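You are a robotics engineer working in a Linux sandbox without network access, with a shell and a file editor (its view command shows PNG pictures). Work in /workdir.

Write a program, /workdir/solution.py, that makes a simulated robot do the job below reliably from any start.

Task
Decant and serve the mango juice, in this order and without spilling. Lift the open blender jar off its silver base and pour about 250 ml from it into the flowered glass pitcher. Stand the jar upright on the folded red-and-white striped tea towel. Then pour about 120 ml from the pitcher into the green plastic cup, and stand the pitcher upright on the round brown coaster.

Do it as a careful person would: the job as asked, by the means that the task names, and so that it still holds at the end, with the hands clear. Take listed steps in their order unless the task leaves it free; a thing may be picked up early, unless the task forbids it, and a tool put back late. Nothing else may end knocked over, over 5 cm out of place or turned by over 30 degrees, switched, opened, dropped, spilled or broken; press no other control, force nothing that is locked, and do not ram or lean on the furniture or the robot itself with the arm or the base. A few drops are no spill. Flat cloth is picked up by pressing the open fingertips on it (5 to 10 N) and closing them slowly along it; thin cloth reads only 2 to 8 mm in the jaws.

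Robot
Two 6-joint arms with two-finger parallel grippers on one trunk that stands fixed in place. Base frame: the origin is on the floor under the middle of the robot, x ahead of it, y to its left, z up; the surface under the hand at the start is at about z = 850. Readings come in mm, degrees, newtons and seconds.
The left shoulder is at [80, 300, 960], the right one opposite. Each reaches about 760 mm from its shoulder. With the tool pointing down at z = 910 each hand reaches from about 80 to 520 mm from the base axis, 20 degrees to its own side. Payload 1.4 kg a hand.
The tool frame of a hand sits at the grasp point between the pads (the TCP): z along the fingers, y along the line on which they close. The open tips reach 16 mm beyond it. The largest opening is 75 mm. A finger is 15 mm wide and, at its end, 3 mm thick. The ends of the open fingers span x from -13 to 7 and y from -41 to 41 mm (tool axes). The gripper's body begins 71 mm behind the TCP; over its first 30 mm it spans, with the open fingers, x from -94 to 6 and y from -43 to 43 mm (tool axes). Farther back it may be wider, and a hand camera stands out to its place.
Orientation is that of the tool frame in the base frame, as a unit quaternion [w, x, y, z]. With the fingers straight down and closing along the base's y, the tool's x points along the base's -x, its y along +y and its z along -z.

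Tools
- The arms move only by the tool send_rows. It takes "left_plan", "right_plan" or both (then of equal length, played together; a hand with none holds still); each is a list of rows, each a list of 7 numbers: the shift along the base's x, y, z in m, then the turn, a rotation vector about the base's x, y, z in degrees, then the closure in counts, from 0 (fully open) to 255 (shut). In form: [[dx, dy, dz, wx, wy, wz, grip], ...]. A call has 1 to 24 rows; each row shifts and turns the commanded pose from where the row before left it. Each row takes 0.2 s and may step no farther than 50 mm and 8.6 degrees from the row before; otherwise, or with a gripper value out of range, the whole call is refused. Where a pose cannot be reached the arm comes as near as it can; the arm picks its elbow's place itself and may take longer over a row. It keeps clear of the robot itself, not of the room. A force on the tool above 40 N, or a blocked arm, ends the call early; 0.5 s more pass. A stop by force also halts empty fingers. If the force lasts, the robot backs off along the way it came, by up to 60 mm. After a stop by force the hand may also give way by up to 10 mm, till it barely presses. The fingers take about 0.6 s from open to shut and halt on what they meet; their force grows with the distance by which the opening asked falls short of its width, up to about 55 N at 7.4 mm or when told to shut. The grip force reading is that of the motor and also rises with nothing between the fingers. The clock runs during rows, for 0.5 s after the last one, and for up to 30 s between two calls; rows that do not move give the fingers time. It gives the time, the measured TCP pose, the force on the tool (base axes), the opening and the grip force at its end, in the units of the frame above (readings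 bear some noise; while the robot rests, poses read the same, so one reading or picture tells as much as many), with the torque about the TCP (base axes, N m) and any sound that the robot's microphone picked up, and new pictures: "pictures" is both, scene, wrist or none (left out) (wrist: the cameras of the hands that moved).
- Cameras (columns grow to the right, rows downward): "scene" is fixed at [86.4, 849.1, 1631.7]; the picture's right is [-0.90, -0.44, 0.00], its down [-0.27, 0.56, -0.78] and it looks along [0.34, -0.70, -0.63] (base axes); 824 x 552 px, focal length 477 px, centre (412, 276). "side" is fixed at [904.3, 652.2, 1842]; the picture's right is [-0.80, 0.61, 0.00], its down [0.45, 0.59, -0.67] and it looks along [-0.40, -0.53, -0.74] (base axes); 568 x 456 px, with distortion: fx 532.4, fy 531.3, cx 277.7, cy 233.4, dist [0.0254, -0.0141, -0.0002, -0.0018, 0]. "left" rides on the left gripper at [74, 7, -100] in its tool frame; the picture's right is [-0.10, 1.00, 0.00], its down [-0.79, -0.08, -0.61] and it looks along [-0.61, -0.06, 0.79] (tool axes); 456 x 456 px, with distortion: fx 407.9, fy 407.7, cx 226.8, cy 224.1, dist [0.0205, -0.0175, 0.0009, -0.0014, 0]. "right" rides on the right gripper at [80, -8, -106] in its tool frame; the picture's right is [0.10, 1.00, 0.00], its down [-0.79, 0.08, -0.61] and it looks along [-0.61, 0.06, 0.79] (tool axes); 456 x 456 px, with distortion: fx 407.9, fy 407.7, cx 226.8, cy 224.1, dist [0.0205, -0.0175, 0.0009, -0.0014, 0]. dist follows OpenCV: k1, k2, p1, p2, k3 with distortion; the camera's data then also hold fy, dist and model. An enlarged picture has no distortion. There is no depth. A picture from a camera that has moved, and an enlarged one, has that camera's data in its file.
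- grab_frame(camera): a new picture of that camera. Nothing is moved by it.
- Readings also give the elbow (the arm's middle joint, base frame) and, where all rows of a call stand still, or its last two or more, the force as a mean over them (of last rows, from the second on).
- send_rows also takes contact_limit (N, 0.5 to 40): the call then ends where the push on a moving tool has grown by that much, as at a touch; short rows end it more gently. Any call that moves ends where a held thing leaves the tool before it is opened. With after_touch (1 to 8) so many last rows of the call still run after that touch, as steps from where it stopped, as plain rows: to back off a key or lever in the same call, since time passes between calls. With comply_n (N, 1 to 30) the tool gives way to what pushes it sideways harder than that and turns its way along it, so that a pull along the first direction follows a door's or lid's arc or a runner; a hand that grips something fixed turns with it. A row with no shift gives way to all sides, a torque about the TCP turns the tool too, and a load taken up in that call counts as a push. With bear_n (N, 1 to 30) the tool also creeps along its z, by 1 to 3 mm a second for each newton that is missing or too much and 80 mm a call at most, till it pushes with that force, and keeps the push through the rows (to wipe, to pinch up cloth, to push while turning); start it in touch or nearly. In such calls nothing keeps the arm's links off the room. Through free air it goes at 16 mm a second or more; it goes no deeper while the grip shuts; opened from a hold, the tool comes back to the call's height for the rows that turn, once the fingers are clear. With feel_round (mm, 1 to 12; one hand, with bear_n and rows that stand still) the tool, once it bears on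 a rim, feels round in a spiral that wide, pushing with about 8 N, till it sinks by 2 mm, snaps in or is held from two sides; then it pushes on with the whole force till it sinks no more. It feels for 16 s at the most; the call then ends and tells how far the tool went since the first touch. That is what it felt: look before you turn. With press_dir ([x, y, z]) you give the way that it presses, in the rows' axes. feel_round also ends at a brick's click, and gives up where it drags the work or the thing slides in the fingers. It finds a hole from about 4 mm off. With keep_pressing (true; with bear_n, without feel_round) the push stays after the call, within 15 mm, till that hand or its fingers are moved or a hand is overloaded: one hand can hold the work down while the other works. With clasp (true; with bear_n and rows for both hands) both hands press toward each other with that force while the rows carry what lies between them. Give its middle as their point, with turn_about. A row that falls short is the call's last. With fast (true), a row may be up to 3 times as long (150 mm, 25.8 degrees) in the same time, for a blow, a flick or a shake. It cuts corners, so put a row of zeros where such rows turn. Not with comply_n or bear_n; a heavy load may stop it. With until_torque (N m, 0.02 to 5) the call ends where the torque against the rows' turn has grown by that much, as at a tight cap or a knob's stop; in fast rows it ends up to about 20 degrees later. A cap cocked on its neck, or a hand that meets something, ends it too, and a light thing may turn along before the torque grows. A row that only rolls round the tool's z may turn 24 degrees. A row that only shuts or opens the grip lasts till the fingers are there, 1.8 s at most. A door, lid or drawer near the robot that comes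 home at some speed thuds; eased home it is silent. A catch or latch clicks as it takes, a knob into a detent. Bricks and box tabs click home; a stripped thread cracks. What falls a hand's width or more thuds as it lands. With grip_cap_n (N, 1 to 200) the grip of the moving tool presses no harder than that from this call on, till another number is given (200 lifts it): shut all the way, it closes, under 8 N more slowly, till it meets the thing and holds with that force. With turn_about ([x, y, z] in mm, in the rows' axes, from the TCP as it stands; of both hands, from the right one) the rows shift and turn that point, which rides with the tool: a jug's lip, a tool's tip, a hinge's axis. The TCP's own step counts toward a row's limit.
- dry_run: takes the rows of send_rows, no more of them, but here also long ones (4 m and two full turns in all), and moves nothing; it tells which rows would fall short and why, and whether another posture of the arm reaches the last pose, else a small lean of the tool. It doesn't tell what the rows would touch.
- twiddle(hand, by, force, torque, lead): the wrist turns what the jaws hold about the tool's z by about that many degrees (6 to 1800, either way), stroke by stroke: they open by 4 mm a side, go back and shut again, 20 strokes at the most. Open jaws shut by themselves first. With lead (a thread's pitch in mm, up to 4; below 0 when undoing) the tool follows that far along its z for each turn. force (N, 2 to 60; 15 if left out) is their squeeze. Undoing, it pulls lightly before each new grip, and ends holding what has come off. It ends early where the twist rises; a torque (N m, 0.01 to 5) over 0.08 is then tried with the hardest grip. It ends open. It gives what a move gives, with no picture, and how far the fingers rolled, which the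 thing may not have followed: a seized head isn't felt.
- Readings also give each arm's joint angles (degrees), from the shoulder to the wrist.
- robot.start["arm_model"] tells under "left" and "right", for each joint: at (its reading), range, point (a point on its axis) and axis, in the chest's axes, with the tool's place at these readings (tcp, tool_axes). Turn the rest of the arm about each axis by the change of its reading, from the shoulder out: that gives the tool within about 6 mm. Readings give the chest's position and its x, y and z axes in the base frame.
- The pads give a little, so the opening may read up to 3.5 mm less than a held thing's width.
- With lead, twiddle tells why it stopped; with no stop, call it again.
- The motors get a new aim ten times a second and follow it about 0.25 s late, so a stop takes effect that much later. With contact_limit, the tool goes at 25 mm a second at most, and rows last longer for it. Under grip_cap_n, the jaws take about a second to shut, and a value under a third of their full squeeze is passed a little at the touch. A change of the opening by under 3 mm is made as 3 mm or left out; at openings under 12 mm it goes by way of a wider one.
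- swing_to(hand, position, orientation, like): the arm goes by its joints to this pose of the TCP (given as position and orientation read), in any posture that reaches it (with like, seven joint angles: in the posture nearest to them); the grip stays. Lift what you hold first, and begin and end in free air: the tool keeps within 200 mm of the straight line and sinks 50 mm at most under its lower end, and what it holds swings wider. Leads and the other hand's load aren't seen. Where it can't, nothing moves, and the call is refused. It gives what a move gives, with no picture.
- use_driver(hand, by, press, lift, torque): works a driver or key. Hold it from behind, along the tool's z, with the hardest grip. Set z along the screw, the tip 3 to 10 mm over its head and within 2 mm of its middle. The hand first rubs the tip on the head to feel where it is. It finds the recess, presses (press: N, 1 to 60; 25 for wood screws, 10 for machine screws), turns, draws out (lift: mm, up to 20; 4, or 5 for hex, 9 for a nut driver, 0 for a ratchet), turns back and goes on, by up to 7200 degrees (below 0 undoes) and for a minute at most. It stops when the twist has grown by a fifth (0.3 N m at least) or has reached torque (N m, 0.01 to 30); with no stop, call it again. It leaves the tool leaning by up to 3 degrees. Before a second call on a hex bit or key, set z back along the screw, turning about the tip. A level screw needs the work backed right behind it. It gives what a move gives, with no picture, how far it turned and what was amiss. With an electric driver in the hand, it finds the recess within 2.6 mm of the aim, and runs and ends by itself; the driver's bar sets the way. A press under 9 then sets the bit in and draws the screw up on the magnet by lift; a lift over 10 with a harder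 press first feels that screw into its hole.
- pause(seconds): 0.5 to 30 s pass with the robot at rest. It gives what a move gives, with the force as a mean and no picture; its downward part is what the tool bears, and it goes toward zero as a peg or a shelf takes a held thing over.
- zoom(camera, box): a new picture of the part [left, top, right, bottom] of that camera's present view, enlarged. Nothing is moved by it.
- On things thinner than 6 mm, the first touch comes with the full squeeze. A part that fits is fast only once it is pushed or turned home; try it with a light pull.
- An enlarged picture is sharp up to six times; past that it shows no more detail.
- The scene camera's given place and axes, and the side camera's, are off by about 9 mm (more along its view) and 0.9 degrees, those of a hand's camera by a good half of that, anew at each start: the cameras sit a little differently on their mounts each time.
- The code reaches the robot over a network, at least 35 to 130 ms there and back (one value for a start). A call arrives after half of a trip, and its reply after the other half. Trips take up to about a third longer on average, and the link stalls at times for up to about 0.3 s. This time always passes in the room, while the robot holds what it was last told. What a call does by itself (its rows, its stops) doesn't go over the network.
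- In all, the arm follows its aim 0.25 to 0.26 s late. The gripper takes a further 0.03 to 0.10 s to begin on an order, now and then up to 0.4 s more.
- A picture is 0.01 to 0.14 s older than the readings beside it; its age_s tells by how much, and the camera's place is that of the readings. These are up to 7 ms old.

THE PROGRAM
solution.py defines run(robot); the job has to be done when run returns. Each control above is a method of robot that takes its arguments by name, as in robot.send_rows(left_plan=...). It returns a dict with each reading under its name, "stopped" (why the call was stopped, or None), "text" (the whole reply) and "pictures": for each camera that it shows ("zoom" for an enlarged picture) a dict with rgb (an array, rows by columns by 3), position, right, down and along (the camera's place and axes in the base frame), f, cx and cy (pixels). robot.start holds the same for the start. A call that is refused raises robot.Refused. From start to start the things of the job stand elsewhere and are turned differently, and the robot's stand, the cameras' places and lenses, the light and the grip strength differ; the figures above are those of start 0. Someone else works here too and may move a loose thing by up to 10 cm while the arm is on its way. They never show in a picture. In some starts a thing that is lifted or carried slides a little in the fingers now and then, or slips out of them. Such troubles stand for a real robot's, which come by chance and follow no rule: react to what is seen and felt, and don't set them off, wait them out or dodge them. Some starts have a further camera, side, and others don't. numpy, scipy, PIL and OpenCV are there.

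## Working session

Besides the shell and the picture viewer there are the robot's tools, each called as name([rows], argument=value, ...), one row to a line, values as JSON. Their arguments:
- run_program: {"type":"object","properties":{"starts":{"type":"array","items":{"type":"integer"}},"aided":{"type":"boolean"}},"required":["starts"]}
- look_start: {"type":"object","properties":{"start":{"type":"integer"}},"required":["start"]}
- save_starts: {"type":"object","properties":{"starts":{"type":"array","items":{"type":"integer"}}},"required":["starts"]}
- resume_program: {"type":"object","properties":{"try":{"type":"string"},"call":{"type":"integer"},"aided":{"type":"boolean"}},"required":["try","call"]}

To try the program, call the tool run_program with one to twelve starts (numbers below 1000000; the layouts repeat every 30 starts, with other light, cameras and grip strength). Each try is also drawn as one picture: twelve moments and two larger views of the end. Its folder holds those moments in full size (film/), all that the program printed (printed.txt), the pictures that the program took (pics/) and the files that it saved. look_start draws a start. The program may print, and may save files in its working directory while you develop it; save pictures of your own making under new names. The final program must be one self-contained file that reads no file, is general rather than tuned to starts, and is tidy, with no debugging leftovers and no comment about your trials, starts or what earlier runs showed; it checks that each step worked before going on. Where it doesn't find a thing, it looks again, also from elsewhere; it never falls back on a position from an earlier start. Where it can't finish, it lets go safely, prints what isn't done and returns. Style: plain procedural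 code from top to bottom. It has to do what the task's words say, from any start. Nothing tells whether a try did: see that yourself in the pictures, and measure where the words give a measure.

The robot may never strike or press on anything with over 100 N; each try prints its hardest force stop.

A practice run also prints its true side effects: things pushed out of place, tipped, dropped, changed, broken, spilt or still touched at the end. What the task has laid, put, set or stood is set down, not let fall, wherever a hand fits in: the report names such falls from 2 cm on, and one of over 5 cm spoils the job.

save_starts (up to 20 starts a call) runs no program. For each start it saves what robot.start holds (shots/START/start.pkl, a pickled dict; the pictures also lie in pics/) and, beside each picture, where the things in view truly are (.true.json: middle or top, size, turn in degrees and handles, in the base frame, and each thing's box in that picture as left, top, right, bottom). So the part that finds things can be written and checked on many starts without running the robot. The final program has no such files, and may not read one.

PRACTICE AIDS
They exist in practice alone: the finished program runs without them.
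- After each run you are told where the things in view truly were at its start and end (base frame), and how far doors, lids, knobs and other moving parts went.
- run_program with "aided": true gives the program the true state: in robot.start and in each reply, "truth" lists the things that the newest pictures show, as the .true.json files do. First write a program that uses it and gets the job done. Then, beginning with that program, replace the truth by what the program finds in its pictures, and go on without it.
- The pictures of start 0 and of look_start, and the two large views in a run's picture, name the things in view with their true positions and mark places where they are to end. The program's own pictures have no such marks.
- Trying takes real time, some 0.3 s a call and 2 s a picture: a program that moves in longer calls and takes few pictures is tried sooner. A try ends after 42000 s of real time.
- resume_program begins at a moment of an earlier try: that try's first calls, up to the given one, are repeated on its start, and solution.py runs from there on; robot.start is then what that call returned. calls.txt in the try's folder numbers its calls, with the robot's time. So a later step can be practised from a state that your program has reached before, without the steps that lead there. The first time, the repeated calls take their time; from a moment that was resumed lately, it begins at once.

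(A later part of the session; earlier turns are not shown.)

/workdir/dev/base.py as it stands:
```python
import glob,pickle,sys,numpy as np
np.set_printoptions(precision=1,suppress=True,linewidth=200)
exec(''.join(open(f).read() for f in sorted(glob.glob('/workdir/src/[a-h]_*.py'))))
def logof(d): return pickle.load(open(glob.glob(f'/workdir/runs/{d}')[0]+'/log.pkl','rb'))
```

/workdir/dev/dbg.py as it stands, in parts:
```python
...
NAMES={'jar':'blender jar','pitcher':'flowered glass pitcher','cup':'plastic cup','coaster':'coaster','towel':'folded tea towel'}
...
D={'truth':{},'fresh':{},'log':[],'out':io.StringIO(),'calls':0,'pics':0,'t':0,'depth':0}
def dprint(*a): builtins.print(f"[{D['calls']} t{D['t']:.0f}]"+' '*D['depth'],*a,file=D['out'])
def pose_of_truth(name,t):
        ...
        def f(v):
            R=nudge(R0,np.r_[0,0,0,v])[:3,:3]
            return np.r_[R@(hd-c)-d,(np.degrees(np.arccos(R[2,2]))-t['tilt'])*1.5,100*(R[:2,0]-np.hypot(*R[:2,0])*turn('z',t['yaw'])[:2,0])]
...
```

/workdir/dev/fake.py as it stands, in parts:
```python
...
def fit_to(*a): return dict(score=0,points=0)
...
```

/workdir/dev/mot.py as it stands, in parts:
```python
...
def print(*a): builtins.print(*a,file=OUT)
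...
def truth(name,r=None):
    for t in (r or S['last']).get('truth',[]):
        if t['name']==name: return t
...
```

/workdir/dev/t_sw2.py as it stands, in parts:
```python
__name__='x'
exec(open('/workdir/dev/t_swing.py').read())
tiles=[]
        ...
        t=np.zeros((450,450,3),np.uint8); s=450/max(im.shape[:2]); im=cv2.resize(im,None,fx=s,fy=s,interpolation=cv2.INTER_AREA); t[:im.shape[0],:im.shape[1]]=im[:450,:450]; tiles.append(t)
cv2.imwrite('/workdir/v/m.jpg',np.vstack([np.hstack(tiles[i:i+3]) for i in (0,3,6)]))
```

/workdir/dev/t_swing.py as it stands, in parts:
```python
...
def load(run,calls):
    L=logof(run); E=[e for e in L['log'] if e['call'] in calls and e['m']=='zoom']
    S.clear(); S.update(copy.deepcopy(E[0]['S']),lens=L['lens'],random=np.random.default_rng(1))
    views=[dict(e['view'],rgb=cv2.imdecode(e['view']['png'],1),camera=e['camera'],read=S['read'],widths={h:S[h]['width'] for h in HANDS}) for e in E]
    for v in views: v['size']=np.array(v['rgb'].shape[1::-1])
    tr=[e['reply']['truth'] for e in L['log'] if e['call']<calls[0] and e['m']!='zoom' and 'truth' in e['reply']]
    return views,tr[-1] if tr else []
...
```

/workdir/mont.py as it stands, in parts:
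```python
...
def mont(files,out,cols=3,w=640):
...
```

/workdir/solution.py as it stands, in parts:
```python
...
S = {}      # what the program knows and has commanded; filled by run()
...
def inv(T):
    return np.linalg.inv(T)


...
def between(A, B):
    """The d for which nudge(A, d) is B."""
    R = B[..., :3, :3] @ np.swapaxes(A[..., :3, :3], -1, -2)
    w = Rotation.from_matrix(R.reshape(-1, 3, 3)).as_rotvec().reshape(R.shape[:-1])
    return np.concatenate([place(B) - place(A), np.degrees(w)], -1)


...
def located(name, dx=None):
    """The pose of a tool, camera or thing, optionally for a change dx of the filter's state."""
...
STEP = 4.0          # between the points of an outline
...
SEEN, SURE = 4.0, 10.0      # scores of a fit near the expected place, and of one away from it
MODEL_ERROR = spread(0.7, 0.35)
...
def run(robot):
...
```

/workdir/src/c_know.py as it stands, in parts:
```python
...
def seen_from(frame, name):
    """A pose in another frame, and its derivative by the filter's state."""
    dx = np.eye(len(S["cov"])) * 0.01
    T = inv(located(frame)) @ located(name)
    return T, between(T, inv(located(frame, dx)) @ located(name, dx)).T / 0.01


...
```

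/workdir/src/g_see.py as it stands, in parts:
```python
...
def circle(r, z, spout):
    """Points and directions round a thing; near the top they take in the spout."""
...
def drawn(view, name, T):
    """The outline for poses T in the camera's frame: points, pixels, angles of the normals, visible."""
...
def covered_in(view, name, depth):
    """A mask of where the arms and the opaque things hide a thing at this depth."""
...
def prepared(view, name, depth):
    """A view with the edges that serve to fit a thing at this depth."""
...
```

View /workdir/runs/025_start31/film.png

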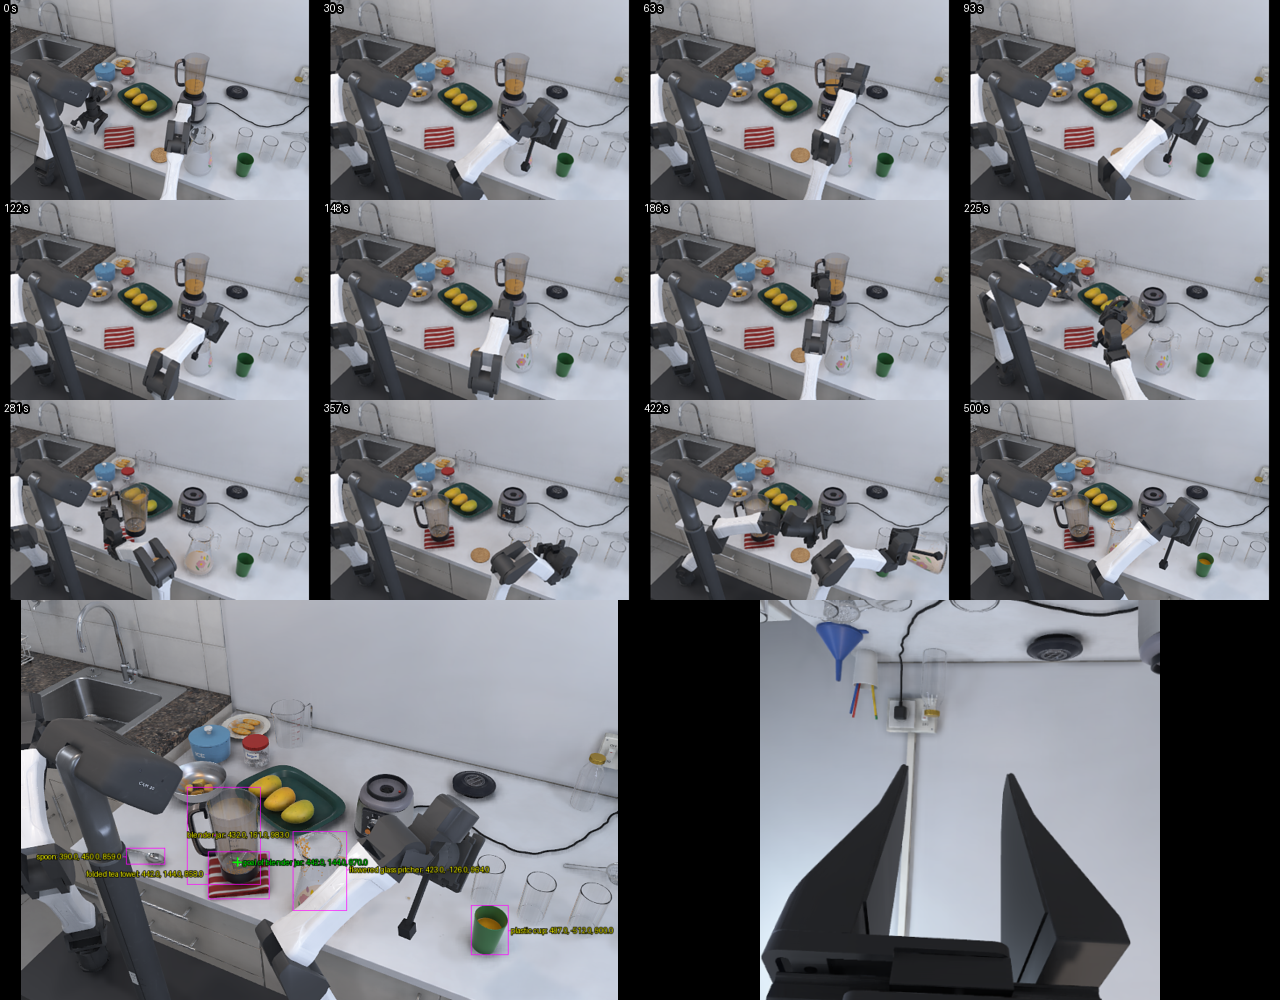

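```bash
cd /workdir && export OMP_NUM_THREADS=1 && cat > dev/rp.py <<'E'
"replay a logged run with the run's own solution.py (or the current source), watching the filter"
import sys,pickle,glob,numpy as np,cv2
np.set_printoptions(precision=1,suppress=True,linewidth=220)
RUN=glob.glob(f'/workdir/runs/{sys.argv[1]}')[0]; UNTIL=int(sys.argv[2])
if 'own' in sys.argv: exec(open(RUN+'/solution.py').read())
else: exec(''.join(open(f).read() for f in sorted(glob.glob('/workdir/src/[a-h]_*.py')))+open('/workdir/dev/dbg.py').read())
D['replay']=True; LOG=pickle.load(open(RUN+'/log.pkl','rb'))
class End(BaseException): pass
class Replay:
    class Refused(Exception): pass
    def __init__(s): s.start=LOG['start']; s.k=0; s.truth={t['name']:t for t in s.start.get('truth',[])}
    def __getattr__(s,m):
        def call(**kw):
            if s.k>=min(UNTIL,len(LOG['log'])): raise End
            e=LOG['log'][s.k]; s.k+=1
            if e['m']!=m: dprint('OUT OF STEP',m,e['m']); raise End
            s.truth.update({t['name']:t for t in e['reply'].get('truth') or []})
            r=dict(e['reply'],text='')
            if m=='zoom': r['pictures']={'zoom':dict({k:v for k,v in e['view'].items() if k!='png'},rgb=cv2.imdecode(e['view']['png'],1))}; r['pictures']['zoom']['call']=e['call']
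            return r
        return call
R=Replay()
def errs():
    return ' '.join(f"{n[:3]}{between(pose_of_truth(n,R.truth[NAMES[n]]),located(n))[:3].round().astype(int).tolist()}" for n in NAMES if n in S['found'] and NAMES[n] in R.truth and not S['parent'][n])
@wrap
def w_fit_to(f,view,name,shape,more=0.):
    r=f(view,name,shape,more); r.update(who=(view['camera'],view.get('call'),shape),view=view,name=name); return r
@wrap
def w_take_fit(f,fit):
    if fit['score']>=SEEN and 'd' in fit:
        cov=fit['H']@S['cov']@fit['H'].T+MODEL_ERROR; m=fit['d']@inv(cov)@fit['d']
    r=f(fit)
    if r and 'v' in sys.argv: dprint('     fit',*fit['who'],f"s{fit['score']:.0f} sh{fit['share']:.2f} n{fit['points']} m{m:.1f}",fit['d'],errs())
    return r
if __name__=='__main__':
    try: run(R)
    except End: pass
    print(D['out'].getvalue())
E
python3 dev/rp.py 025_start31 66 own v | cut -c1-250
```

```text
[1 t0]      fit left 1 fingers s13 sh0.94 n67 m2.7 [-4.2 -5.7 -2.8  0.1 -0.1  0.1] 
[3 t5]      fit left 3 fingers s14 sh0.94 n67 m0.0 [-0.1 -0.1 -0.2  0.   0.   0. ] 
[4 t5]      fit right 4 fingers s12 sh0.95 n73 m5.9 [-0.9  3.8 10.3 -0.   0.   0.1] 
[6 t10]      fit right 6 fingers s16 sh0.95 n73 m0.3 [-0.  -0.2  1.1  0.   0.   0.1] 
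[6 t10] > survey
[32 t47]    cand jar [(52, 782, -152), (12, 803, -233)]
[32 t47]       fit scene 7 jar body s10 sh0.76 n86 m0.5 [  5.2 -13.4   5.6   0.4   0.1  -0.1] jar[-2, -1, 0]
[32 t47]       fit scene 8 jar body s17 sh0.79 n140 m0.2 [-0.  -0.1 -2.   0.2 -0.   0.1] jar[-4, -3, 0]
[32 t47]       fit side 11 jar body s9 sh0.73 n105 m0.2 [ 0.9 -5.3  1.1  0.3  0.1 -0.1] jar[-5, -2, 0]
[32 t47]       fit side 12 jar body s15 sh0.76 n198 m1.1 [-1.5 -0.2 -6.7  0.2 -0.3  0.4] jar[-3, -7, 0]
[32 t47]       fit side 13 jar body s11 sh0.84 n110 m0.5 [-0.3  0.1  0.7 -0.  -0.2  0.2] jar[-3, -6, 0]
[32 t47]       fit left 18 jar body s4 sh0.82 n40 m0.4 [ -2.2 -16.3   3.    0.4  -0.1  -1.2] jar[-1, -6, 0]
[32 t47]       fit left 20 jar body s10 sh0.75 n153 m7.1 [25.4 26.1 -4.6 -0.5  1.8 -3. ] jar[-10, -4, 0]
[32 t47]       fit right 29 jar body s21 sh0.71 n215 m3.5 [  2.4 -18.2   5.6   1.   -1.1   2.6] jar[-5, 0, 0]
[32 t47]       fit right 31 jar body s13 sh0.81 n95 m0.6 [ 0.4  1.6 -0.2  0.2  0.1  0.1] jar[-7, -2, 0]
[32 t47]    cand cup [(78, 468, -519)]
[32 t47]       fit scene 7 cup body s26 sh0.96 n127 m2.4 [-1.5  8.3 -3.1 -0.3  0.1 -0.1] jar[-6, -2, 0] cup[-30, -10, 0]
[32 t47]       fit scene 8 cup body s28 sh0.97 n127 m1.5 [ 1.   1.   3.  -0.4  0.1 -0.1] jar[-5, -1, 0] cup[-31, -11, 0]
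[32 t47]       fit right 25 cup body s11 sh0.97 n125 m41.2 [ 17.1 -17.9  12.1   1.2  -0.3  -0.1] jar[-4, -9, 0] cup[-18, -16, 0]
[32 t47]    cand pitcher [(69, 428, -317)]
[32 t47]       fit side 11 pitcher body s32 sh0.79 n286 m1.1 [ 5.1  2.2  0.7 -0.4 -0.1  0. ] jar[-4, -7, 0] pit[-3, -10, 0] cup[-18, -15, 0]
[32 t47]       fit side 12 pitcher body s29 sh0.78 n286 m0.5 [-0.1  0.3  1.2 -0.3 -0.1  0.1] jar[-4, -7, 0] pit[-3, -10, 0] cup[-17, -14, 0]
[32 t47]       fit right 25 pitcher body s11 sh0.71 n273 m21.7 [-11.1   4.8  -5.7  -0.6   0.1  -0.7] jar[-5, -5, 1] pit[-7, -6, 0] cup[-11, -12, -1]
[32 t47]       fit right 27 pitcher body s11 sh0.88 n75 m1.9 [-1.6  1.  -0.3 -0.2  0.1  0.1] jar[-5, -4, 1] pit[-8, -6, 0] cup[-11, -11, -1]
[32 t47]    cand towel [(27, 439, 133)]
[32 t47]       fit side 12 towel body s12 sh0.64 n157 m2.2 [ -3.7  -2.4   2.    0.2 -20.9 -24.6] jar[-5, -4, 1] pit[-8, -6, 0] cup[-11, -11, -1] tow[-6, -8, 0]
[32 t47]       fit side 13 towel body s17 sh0.70 n157 m0.5 [ 0.3  0.1 -0.7  0.1 -0.1  0.2] jar[-5, -4, 1] pit[-8, -6, 0] cup[-11, -11, -1] tow[-5, -8, 0]
[32 t47]    cand coaster [(32, 417, -127)]
[32 t47]       fit left 18 coaster body s11 sh0.95 n43 m1.1 [14.7 -0.8 10.2 -0.1  0.1 -0.1] jar[-5, -4, 1] pit[-8, -6, 0] cup[-11, -11, -1] coa[10, -24, 0] tow[-6, -8, 0]
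[37 t68]       fit side 35 jar s28 sh0.70 n384 m0.5 [-0.3  0.  -1.6  0.  -0.4 -0.4] jar[-6, -4, 1] pit[-8, -6, 0] cup[-11, -11, -1] coa[10, -25, 0] tow[-6, -8, 0]
[37 t68]       fit right 36 jar s26 sh0.81 n283 m7.3 [ 6.6 -4.7  0.   0.3  0.2 -0.3] jar[-4, -3, 1] pit[-7, -5, 0] cup[-10, -10, -1] coa[11, -24, 0] tow[-5, -7, 0]
[37 t68]    handle jar True 124 [ 786. -153. 1001.]
[37 t68]    level jar scene L171.4 c0.14 lo63 el37 V1231
[37 t68]    level jar side L69.5 c0.44 lo33 el48 V297
[37 t68]    level jar right L67.7 c0.59 lo33 el41 V281
[42 t73]       fit side 40 pitcher s36 sh0.82 n353 m0.8 [ 0.5 -0.3 -0.3 -0.2 -0.3  0.1] jar[-4, -3, 1] pit[-6, -5, 0] cup[-10, -10, -1] coa[11, -24, 0] tow[-5, -7, 0]
[42 t73]       fit right 41 pitcher s22 sh0.74 n258 m3.4 [ 7.  -3.7 -3.1  1.1  0.6  0.3] jar[-3, -2, 1] pit[-5, -3, 0] cup[-9, -9, -1] coa[12, -23, 0] tow[-3, -6, 0]
[42 t73]    handle pitcher True 6 [ 430. -311.  850.]
[45 t81]    cand glass [(46, 632, -486), (38, 617, -606), (16, 636, -728), (8, 482, -525)]
[45 t81]       fit side 11 glass body s13 sh0.73 n166 m0.3 [-2.2 -3.2  3.6  0.1 -0.  -0. ] jar[-3, -2, 1] pit[-5, -4, 0] cup[-9, -9, -1] coa[12, -23, 0] tow[-3, -6, 0]
[45 t81]       fit right 25 glass body s11 sh0.69 n137 m4.1 [-0.3  9.2  2.8 -0.8 -0.3  0.3] jar[-2, -2, 1] pit[-4, -3, 0] cup[-8, -8, -1] coa[13, -23, 0] tow[-2, -6, 0]
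[45 t81]       fit side 40 glass body s10 sh0.69 n140 m0.4 [ 0.3  0.1  0.8  0.1  0.1 -0.1] jar[-2, -2, 1] pit[-5, -3, 0] cup[-8, -9, -1] coa[13, -23, 0] tow[-2, -6, 0]
[45 t81]       fit right 41 glass body s7 sh0.61 n151 m1.6 [ 1.   2.3  1.1  0.1  0.2 -0.3] jar[-2, -2, 1] pit[-4, -3, 0] cup[-7, -9, -1] coa[13, -23, 0] tow[-2, -6, 0]
[45 t81]       fit right 44 glass body s17 sh0.78 n166 m5.9 [ 4.  -0.3 -0.5  0.1 -0.3  0.1] jar[1, -3, 1] pit[-1, -5, 0] cup[-5, -10, -1] coa[15, -23, 0] tow[0, -8, 0]
[45 t81]       fit scene 7 glass body s9 sh0.63 n166 m1.7 [-0.2  1.4  2.   0.3  0.2 -0.2] jar[1, -3, 1] pit[-1, -5, 0] cup[-5, -11, -1] coa[15, -23, 0] tow[0, -8, 0]
[45 t81]       fit scene 8 glass body s8 sh0.78 n92 m2.5 [ 1.9 -0.1  0.2 -0.1  0.1 -0.1] jar[1, -3, 1] pit[-1, -5, 0] cup[-5, -11, -1] coa[15, -23, 0] tow[1, -8, 0]
[45 t81]       fit side 11 glass body s6 sh0.72 n155 m10.9 [ 5.8 -0.9  1.7 -0.4 -0.5  0.2] jar[1, -2, 1] pit[-1, -4, 0] cup[-3, -10, -1] coa[15, -22, 0] tow[2, -6, 0]
[45 t81]       fit scene 39 glass body s10 sh0.81 n93 m2.1 [ 0.9  0.4 -0.8 -0.   0.2 -0.2] jar[1, -2, 1] pit[-1, -4, 0] cup[-3, -10, -1] coa[15, -22, 0] tow[2, -6, 0]
[45 t81]       fit right 44 glass body s11 sh0.75 n166 m8.3 [ 3.5 -1.3  1.2 -0.1  0.1 -0.6] jar[3, -3, 1] pit[0, -6, 0] cup[-1, -11, -1] coa[16, -22, 0] tow[3, -8, 0]
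[45 t81]       fit scene 7 glass body s6 sh0.65 n166 m1.4 [-0.6 -3.7  6.5  0.2  0.2 -0.3] jar[3, -4, 1] pit[0, -6, 0] cup[-2, -11, -1] coa[16, -22, 0] tow[3, -8, 0]
[45 t81]       fit right 44 glass body s5 sh0.67 n125 m7.7 [-1.4  3.7 -1.3 -0.1 -0.   0.1] jar[3, -3, 1] pit[0, -5, 0] cup[-2, -11, -1] coa[16, -22, 0] tow[3, -7, 0]
[45 t81] > pick_up jar pitcher towel
[47 t81]       fit side 47 pitcher s37 sh0.82 n353 m0.5 [ 0.2 -0.   0.2 -0.2 -0.1 -0.3] jar[3, -3, 1] pit[0, -5, 0] cup[-2, -11, -1] coa[16, -22, 0] tow[3, -7, 0]
[47 t81]    see pitcher  sc-13 si37  d0/0.3  
[49 t81]       fit scene 48 cup s22 sh0.94 n127 m2.6 [ 0.4  1.1  0.2  0.   0.3 -0.3] jar[3, -3, 1] pit[0, -5, 0] cup[-2, -11, -1] coa[16, -22, 0] tow[3, -7, 0]
[49 t81]  > find_again cup
[49 t81]     cand cup [(41, 485, -520)]
[49 t81]        fit scene 48 cup body s23 sh0.96 n127 m1.8 [ 3.5  1.6 -1.1 -0.2  0.3 -0.4] jar[3, -3, 1] pit[0, -5, 0] cup[-3, -12, -1] coa[17, -22, 0] tow[3, -7, 0]
[49 t81]        fit side 49 cup body s9 sh0.79 n126 m6.2 [ 1.  -2.5  1.5 -0.4 -0.1  0.1] jar[3, -3, 1] pit[0, -5, 0] cup[-2, -10, -1] coa[17, -22, 0] tow[3, -7, 0]
[49 t81]    see cup  sc22 si23  d1/0.1  
[51 t81]  > find_again coaster
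[51 t81]     cand coaster []
[51 t81]  < find_again False
[51 t81]    see coaster  sc0 si-10 UNSEEN d0/0.0  
[53 t81]  > find_again towel
[53 t81]     cand towel [(40, 431, 126)]
[53 t81]        fit scene 52 towel body s15 sh0.74 n157 m12.8 [  5.6  17.5 -16.1  -0.7 -25.6 -21.6] jar[4, -3, 1] pit[0, -5, 0] cup[-2, -10, -1] coa[17, -22, 0] tow[-29, -34, 0]
[53 t81]    see towel  sc15 si-17  d42/1.4 BIG 
[53 t81]  > shift_pitcher
[53 t81]   > reach_grasp right pitcher
[53 t81]    > approach right pitcher
[57 t93]          fit side 56 pitcher s34 sh0.80 n354 m0.3 [ 0.1 -0.   0.1 -0.1 -0.  -0.2] jar[4, -3, 1] pit[0, -5, 0] cup[-2, -10, -1] coa[17, -22, 0] tow[-29, -34, 0]
[57 t93]       see pitcher  sc-13 si34 ri1  d0/0.1  
[62 t97]    > find_again pitcher
[62 t97]       cand pitcher [(35, 434, -316)]
[62 t97]          fit scene 61 pitcher body s9 sh0.73 n149 m3.1 [ 4.1  4.8 -5.3 -0.3  0.4 -0.5] jar[4, -3, 1] pit[-7, -15, 0] cup[-2, -10, -1] coa[17, -22, 0] tow[-29, -33, 0]
[62 t97]          fit scene 61 pitcher s10 sh0.71 n151 m2.5 [ 0.2  0.2  0.1 -0.4 -1.7 -2.1] jar[4, -4, 1] pit[-7, -16, 0] cup[-2, -10, -1] coa[17, -22, 0] tow[-29, -33, 0]
[62 t97]       handle pitcher False 69 [ 429. -323.  850.]
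[62 t97]      see pitcher  ri3 sc3 si9  d12/62.3 BIG 
[63 t100]   < reach_grasp False
[63 t100]   > inspect pitcher right
[66 t103] cpu 24 real 23 pics 43 {'jar': 287, 'pitcher': 0, 'cup': 0}
```

```bash
cd /workdir && export OMP_NUM_THREADS=1 && cat > dev/rp_show.py <<'E'
"rp_show.py RUN UNTIL [own] call:shape ... : draw the fits taken"
__name__='x'; exec(open('/workdir/dev/rp.py').read())
sys.path.insert(0,'/workdir'); from mont import mont
WANT=[a.split(':') for a in sys.argv[3:] if ':' in a]; tiles=[]
@wrap
def w_take_fit(f,fit):
    c,call,shape=fit.get('who',(0,0,''))
    if [str(call),shape.split()[0] if shape else ''] in WANT and 'pixels' in fit:
        v=fit['view']; im=v['rgb'][...,::-1].copy(); T=seen_from(c+' camera',fit['name'])[0]; _,px,_,seen=drawn(v,shape,T); k=3
        lo=np.maximum(fit['pixels'].min(0)-50,0).astype(int) if len(fit['pixels']) else np.zeros(2,int); hi=(fit['pixels'].max(0)+50).astype(int) if len(fit['pixels']) else v['size']
        cov=covered_in(v,shape.split()[0],T[2,3]); im[cov]=im[cov]*.6
        im=cv2.resize(im[lo[1]:hi[1],lo[0]:hi[0]],None,fx=k,fy=k,interpolation=cv2.INTER_CUBIC)
        for p in px[seen][::2]: cv2.circle(im,((p-lo)*k).astype(int).tolist(),2,(255,0,0),-1)
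        for p in fit['pixels']: cv2.circle(im,((p-lo)*k).astype(int).tolist(),2,(0,0,255),-1)
        cv2.putText(im,f"{call} {c} {shape} {fit['score']:.0f}",(5,32),0,1.1,(0,0,255),2); tiles.append(im)
    return f(fit)
try: run(R)
except End: pass
mont(tiles,'/workdir/v/m.jpg',3,480)
E
python3 dev/rp_show.py 025_start31 54 own 7:jar 8:jar 7:cup 25:cup 34:jar 12:towel 52:towel 18:coaster 25:pitcher 46:pitcher
```

```text
(no output)
```

View /workdir/v/m.jpg

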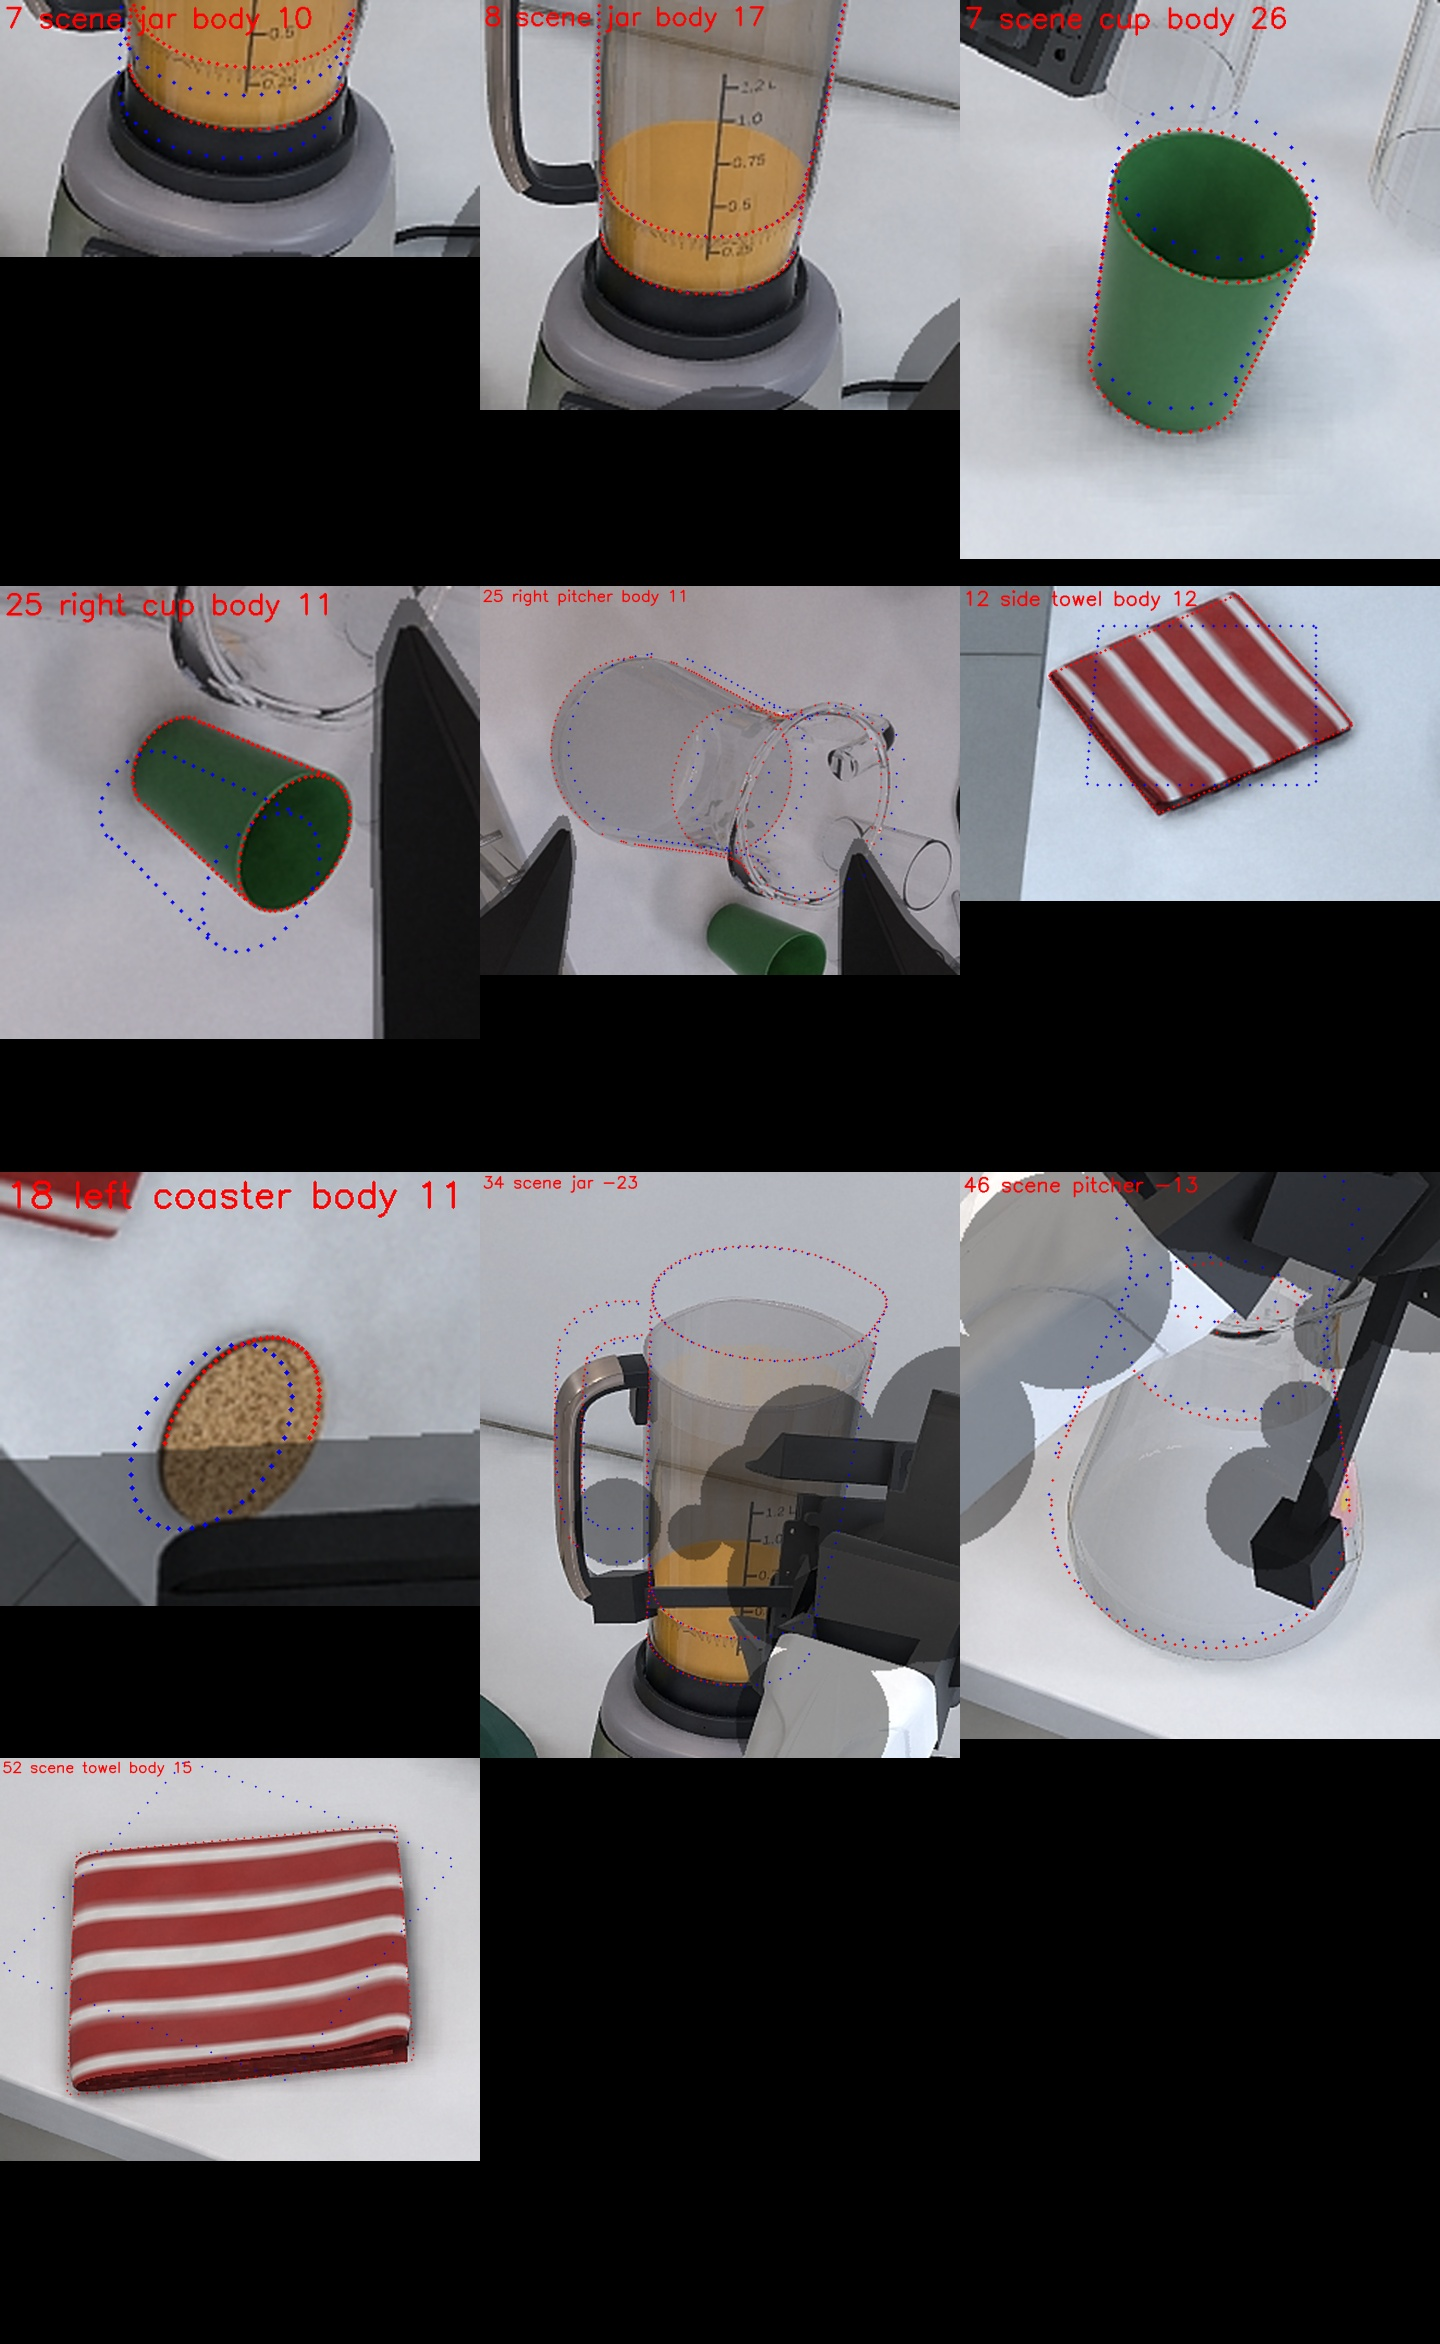

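```bash
cd /workdir && export OMP_NUM_THREADS=1 && cat > dev/show.py <<'E'
"show.py RUN call:name ... : fit from the logged state, and draw"
__name__='x'; exec(open('/workdir/dev/t_swing.py').read())
sys.path.insert(0,'/workdir'); from mont import mont
tiles=[]; run=None
for a in sys.argv[1:]:
    if ':' not in a: run=a; continue
    call,name=a.split(':'); (v,),tr=load(run,[int(call)]); fit=fit_to(v,name,name)
    im=v['rgb'][...,::-1].copy(); T=seen_from(v['camera']+' camera',name)[0]; _,px,_,seen=drawn(v,name,T); k=2
    cov=covered_in(v,name,T[2,3]); im[cov]=im[cov]*.6
    im=cv2.resize(im,None,fx=k,fy=k,interpolation=cv2.INTER_CUBIC)
    if 'edges' in sys.argv or 1:
        for p in prepared(v,name,T[2,3])['edges'][0]: im[int(p[1]*k),int(p[0]*k)]=(0,160,0)
    for p in px[seen][::2]: cv2.circle(im,(p*k).astype(int).tolist(),3,(255,0,0),-1)
    for p in fit.get('pixels',[]): cv2.circle(im,(p*k).astype(int).tolist(),3,(0,0,255),-1)
    cv2.putText(im,f"{call} {v['camera']} {fit['score']:.0f} sh{fit['share']:.2f} n{fit['points']}",(5,42),0,1.5,(0,0,255),3); tiles.append(im)
mont(tiles,'/workdir/v/m.jpg',3,600)
E
python3 dev/show.py 025_start30 97:pitcher 314:pitcher 025_start53 63:pitcher 267:pitcher 025_start31 79:pitcher 87:pitcher
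```

```text
(no output)
```

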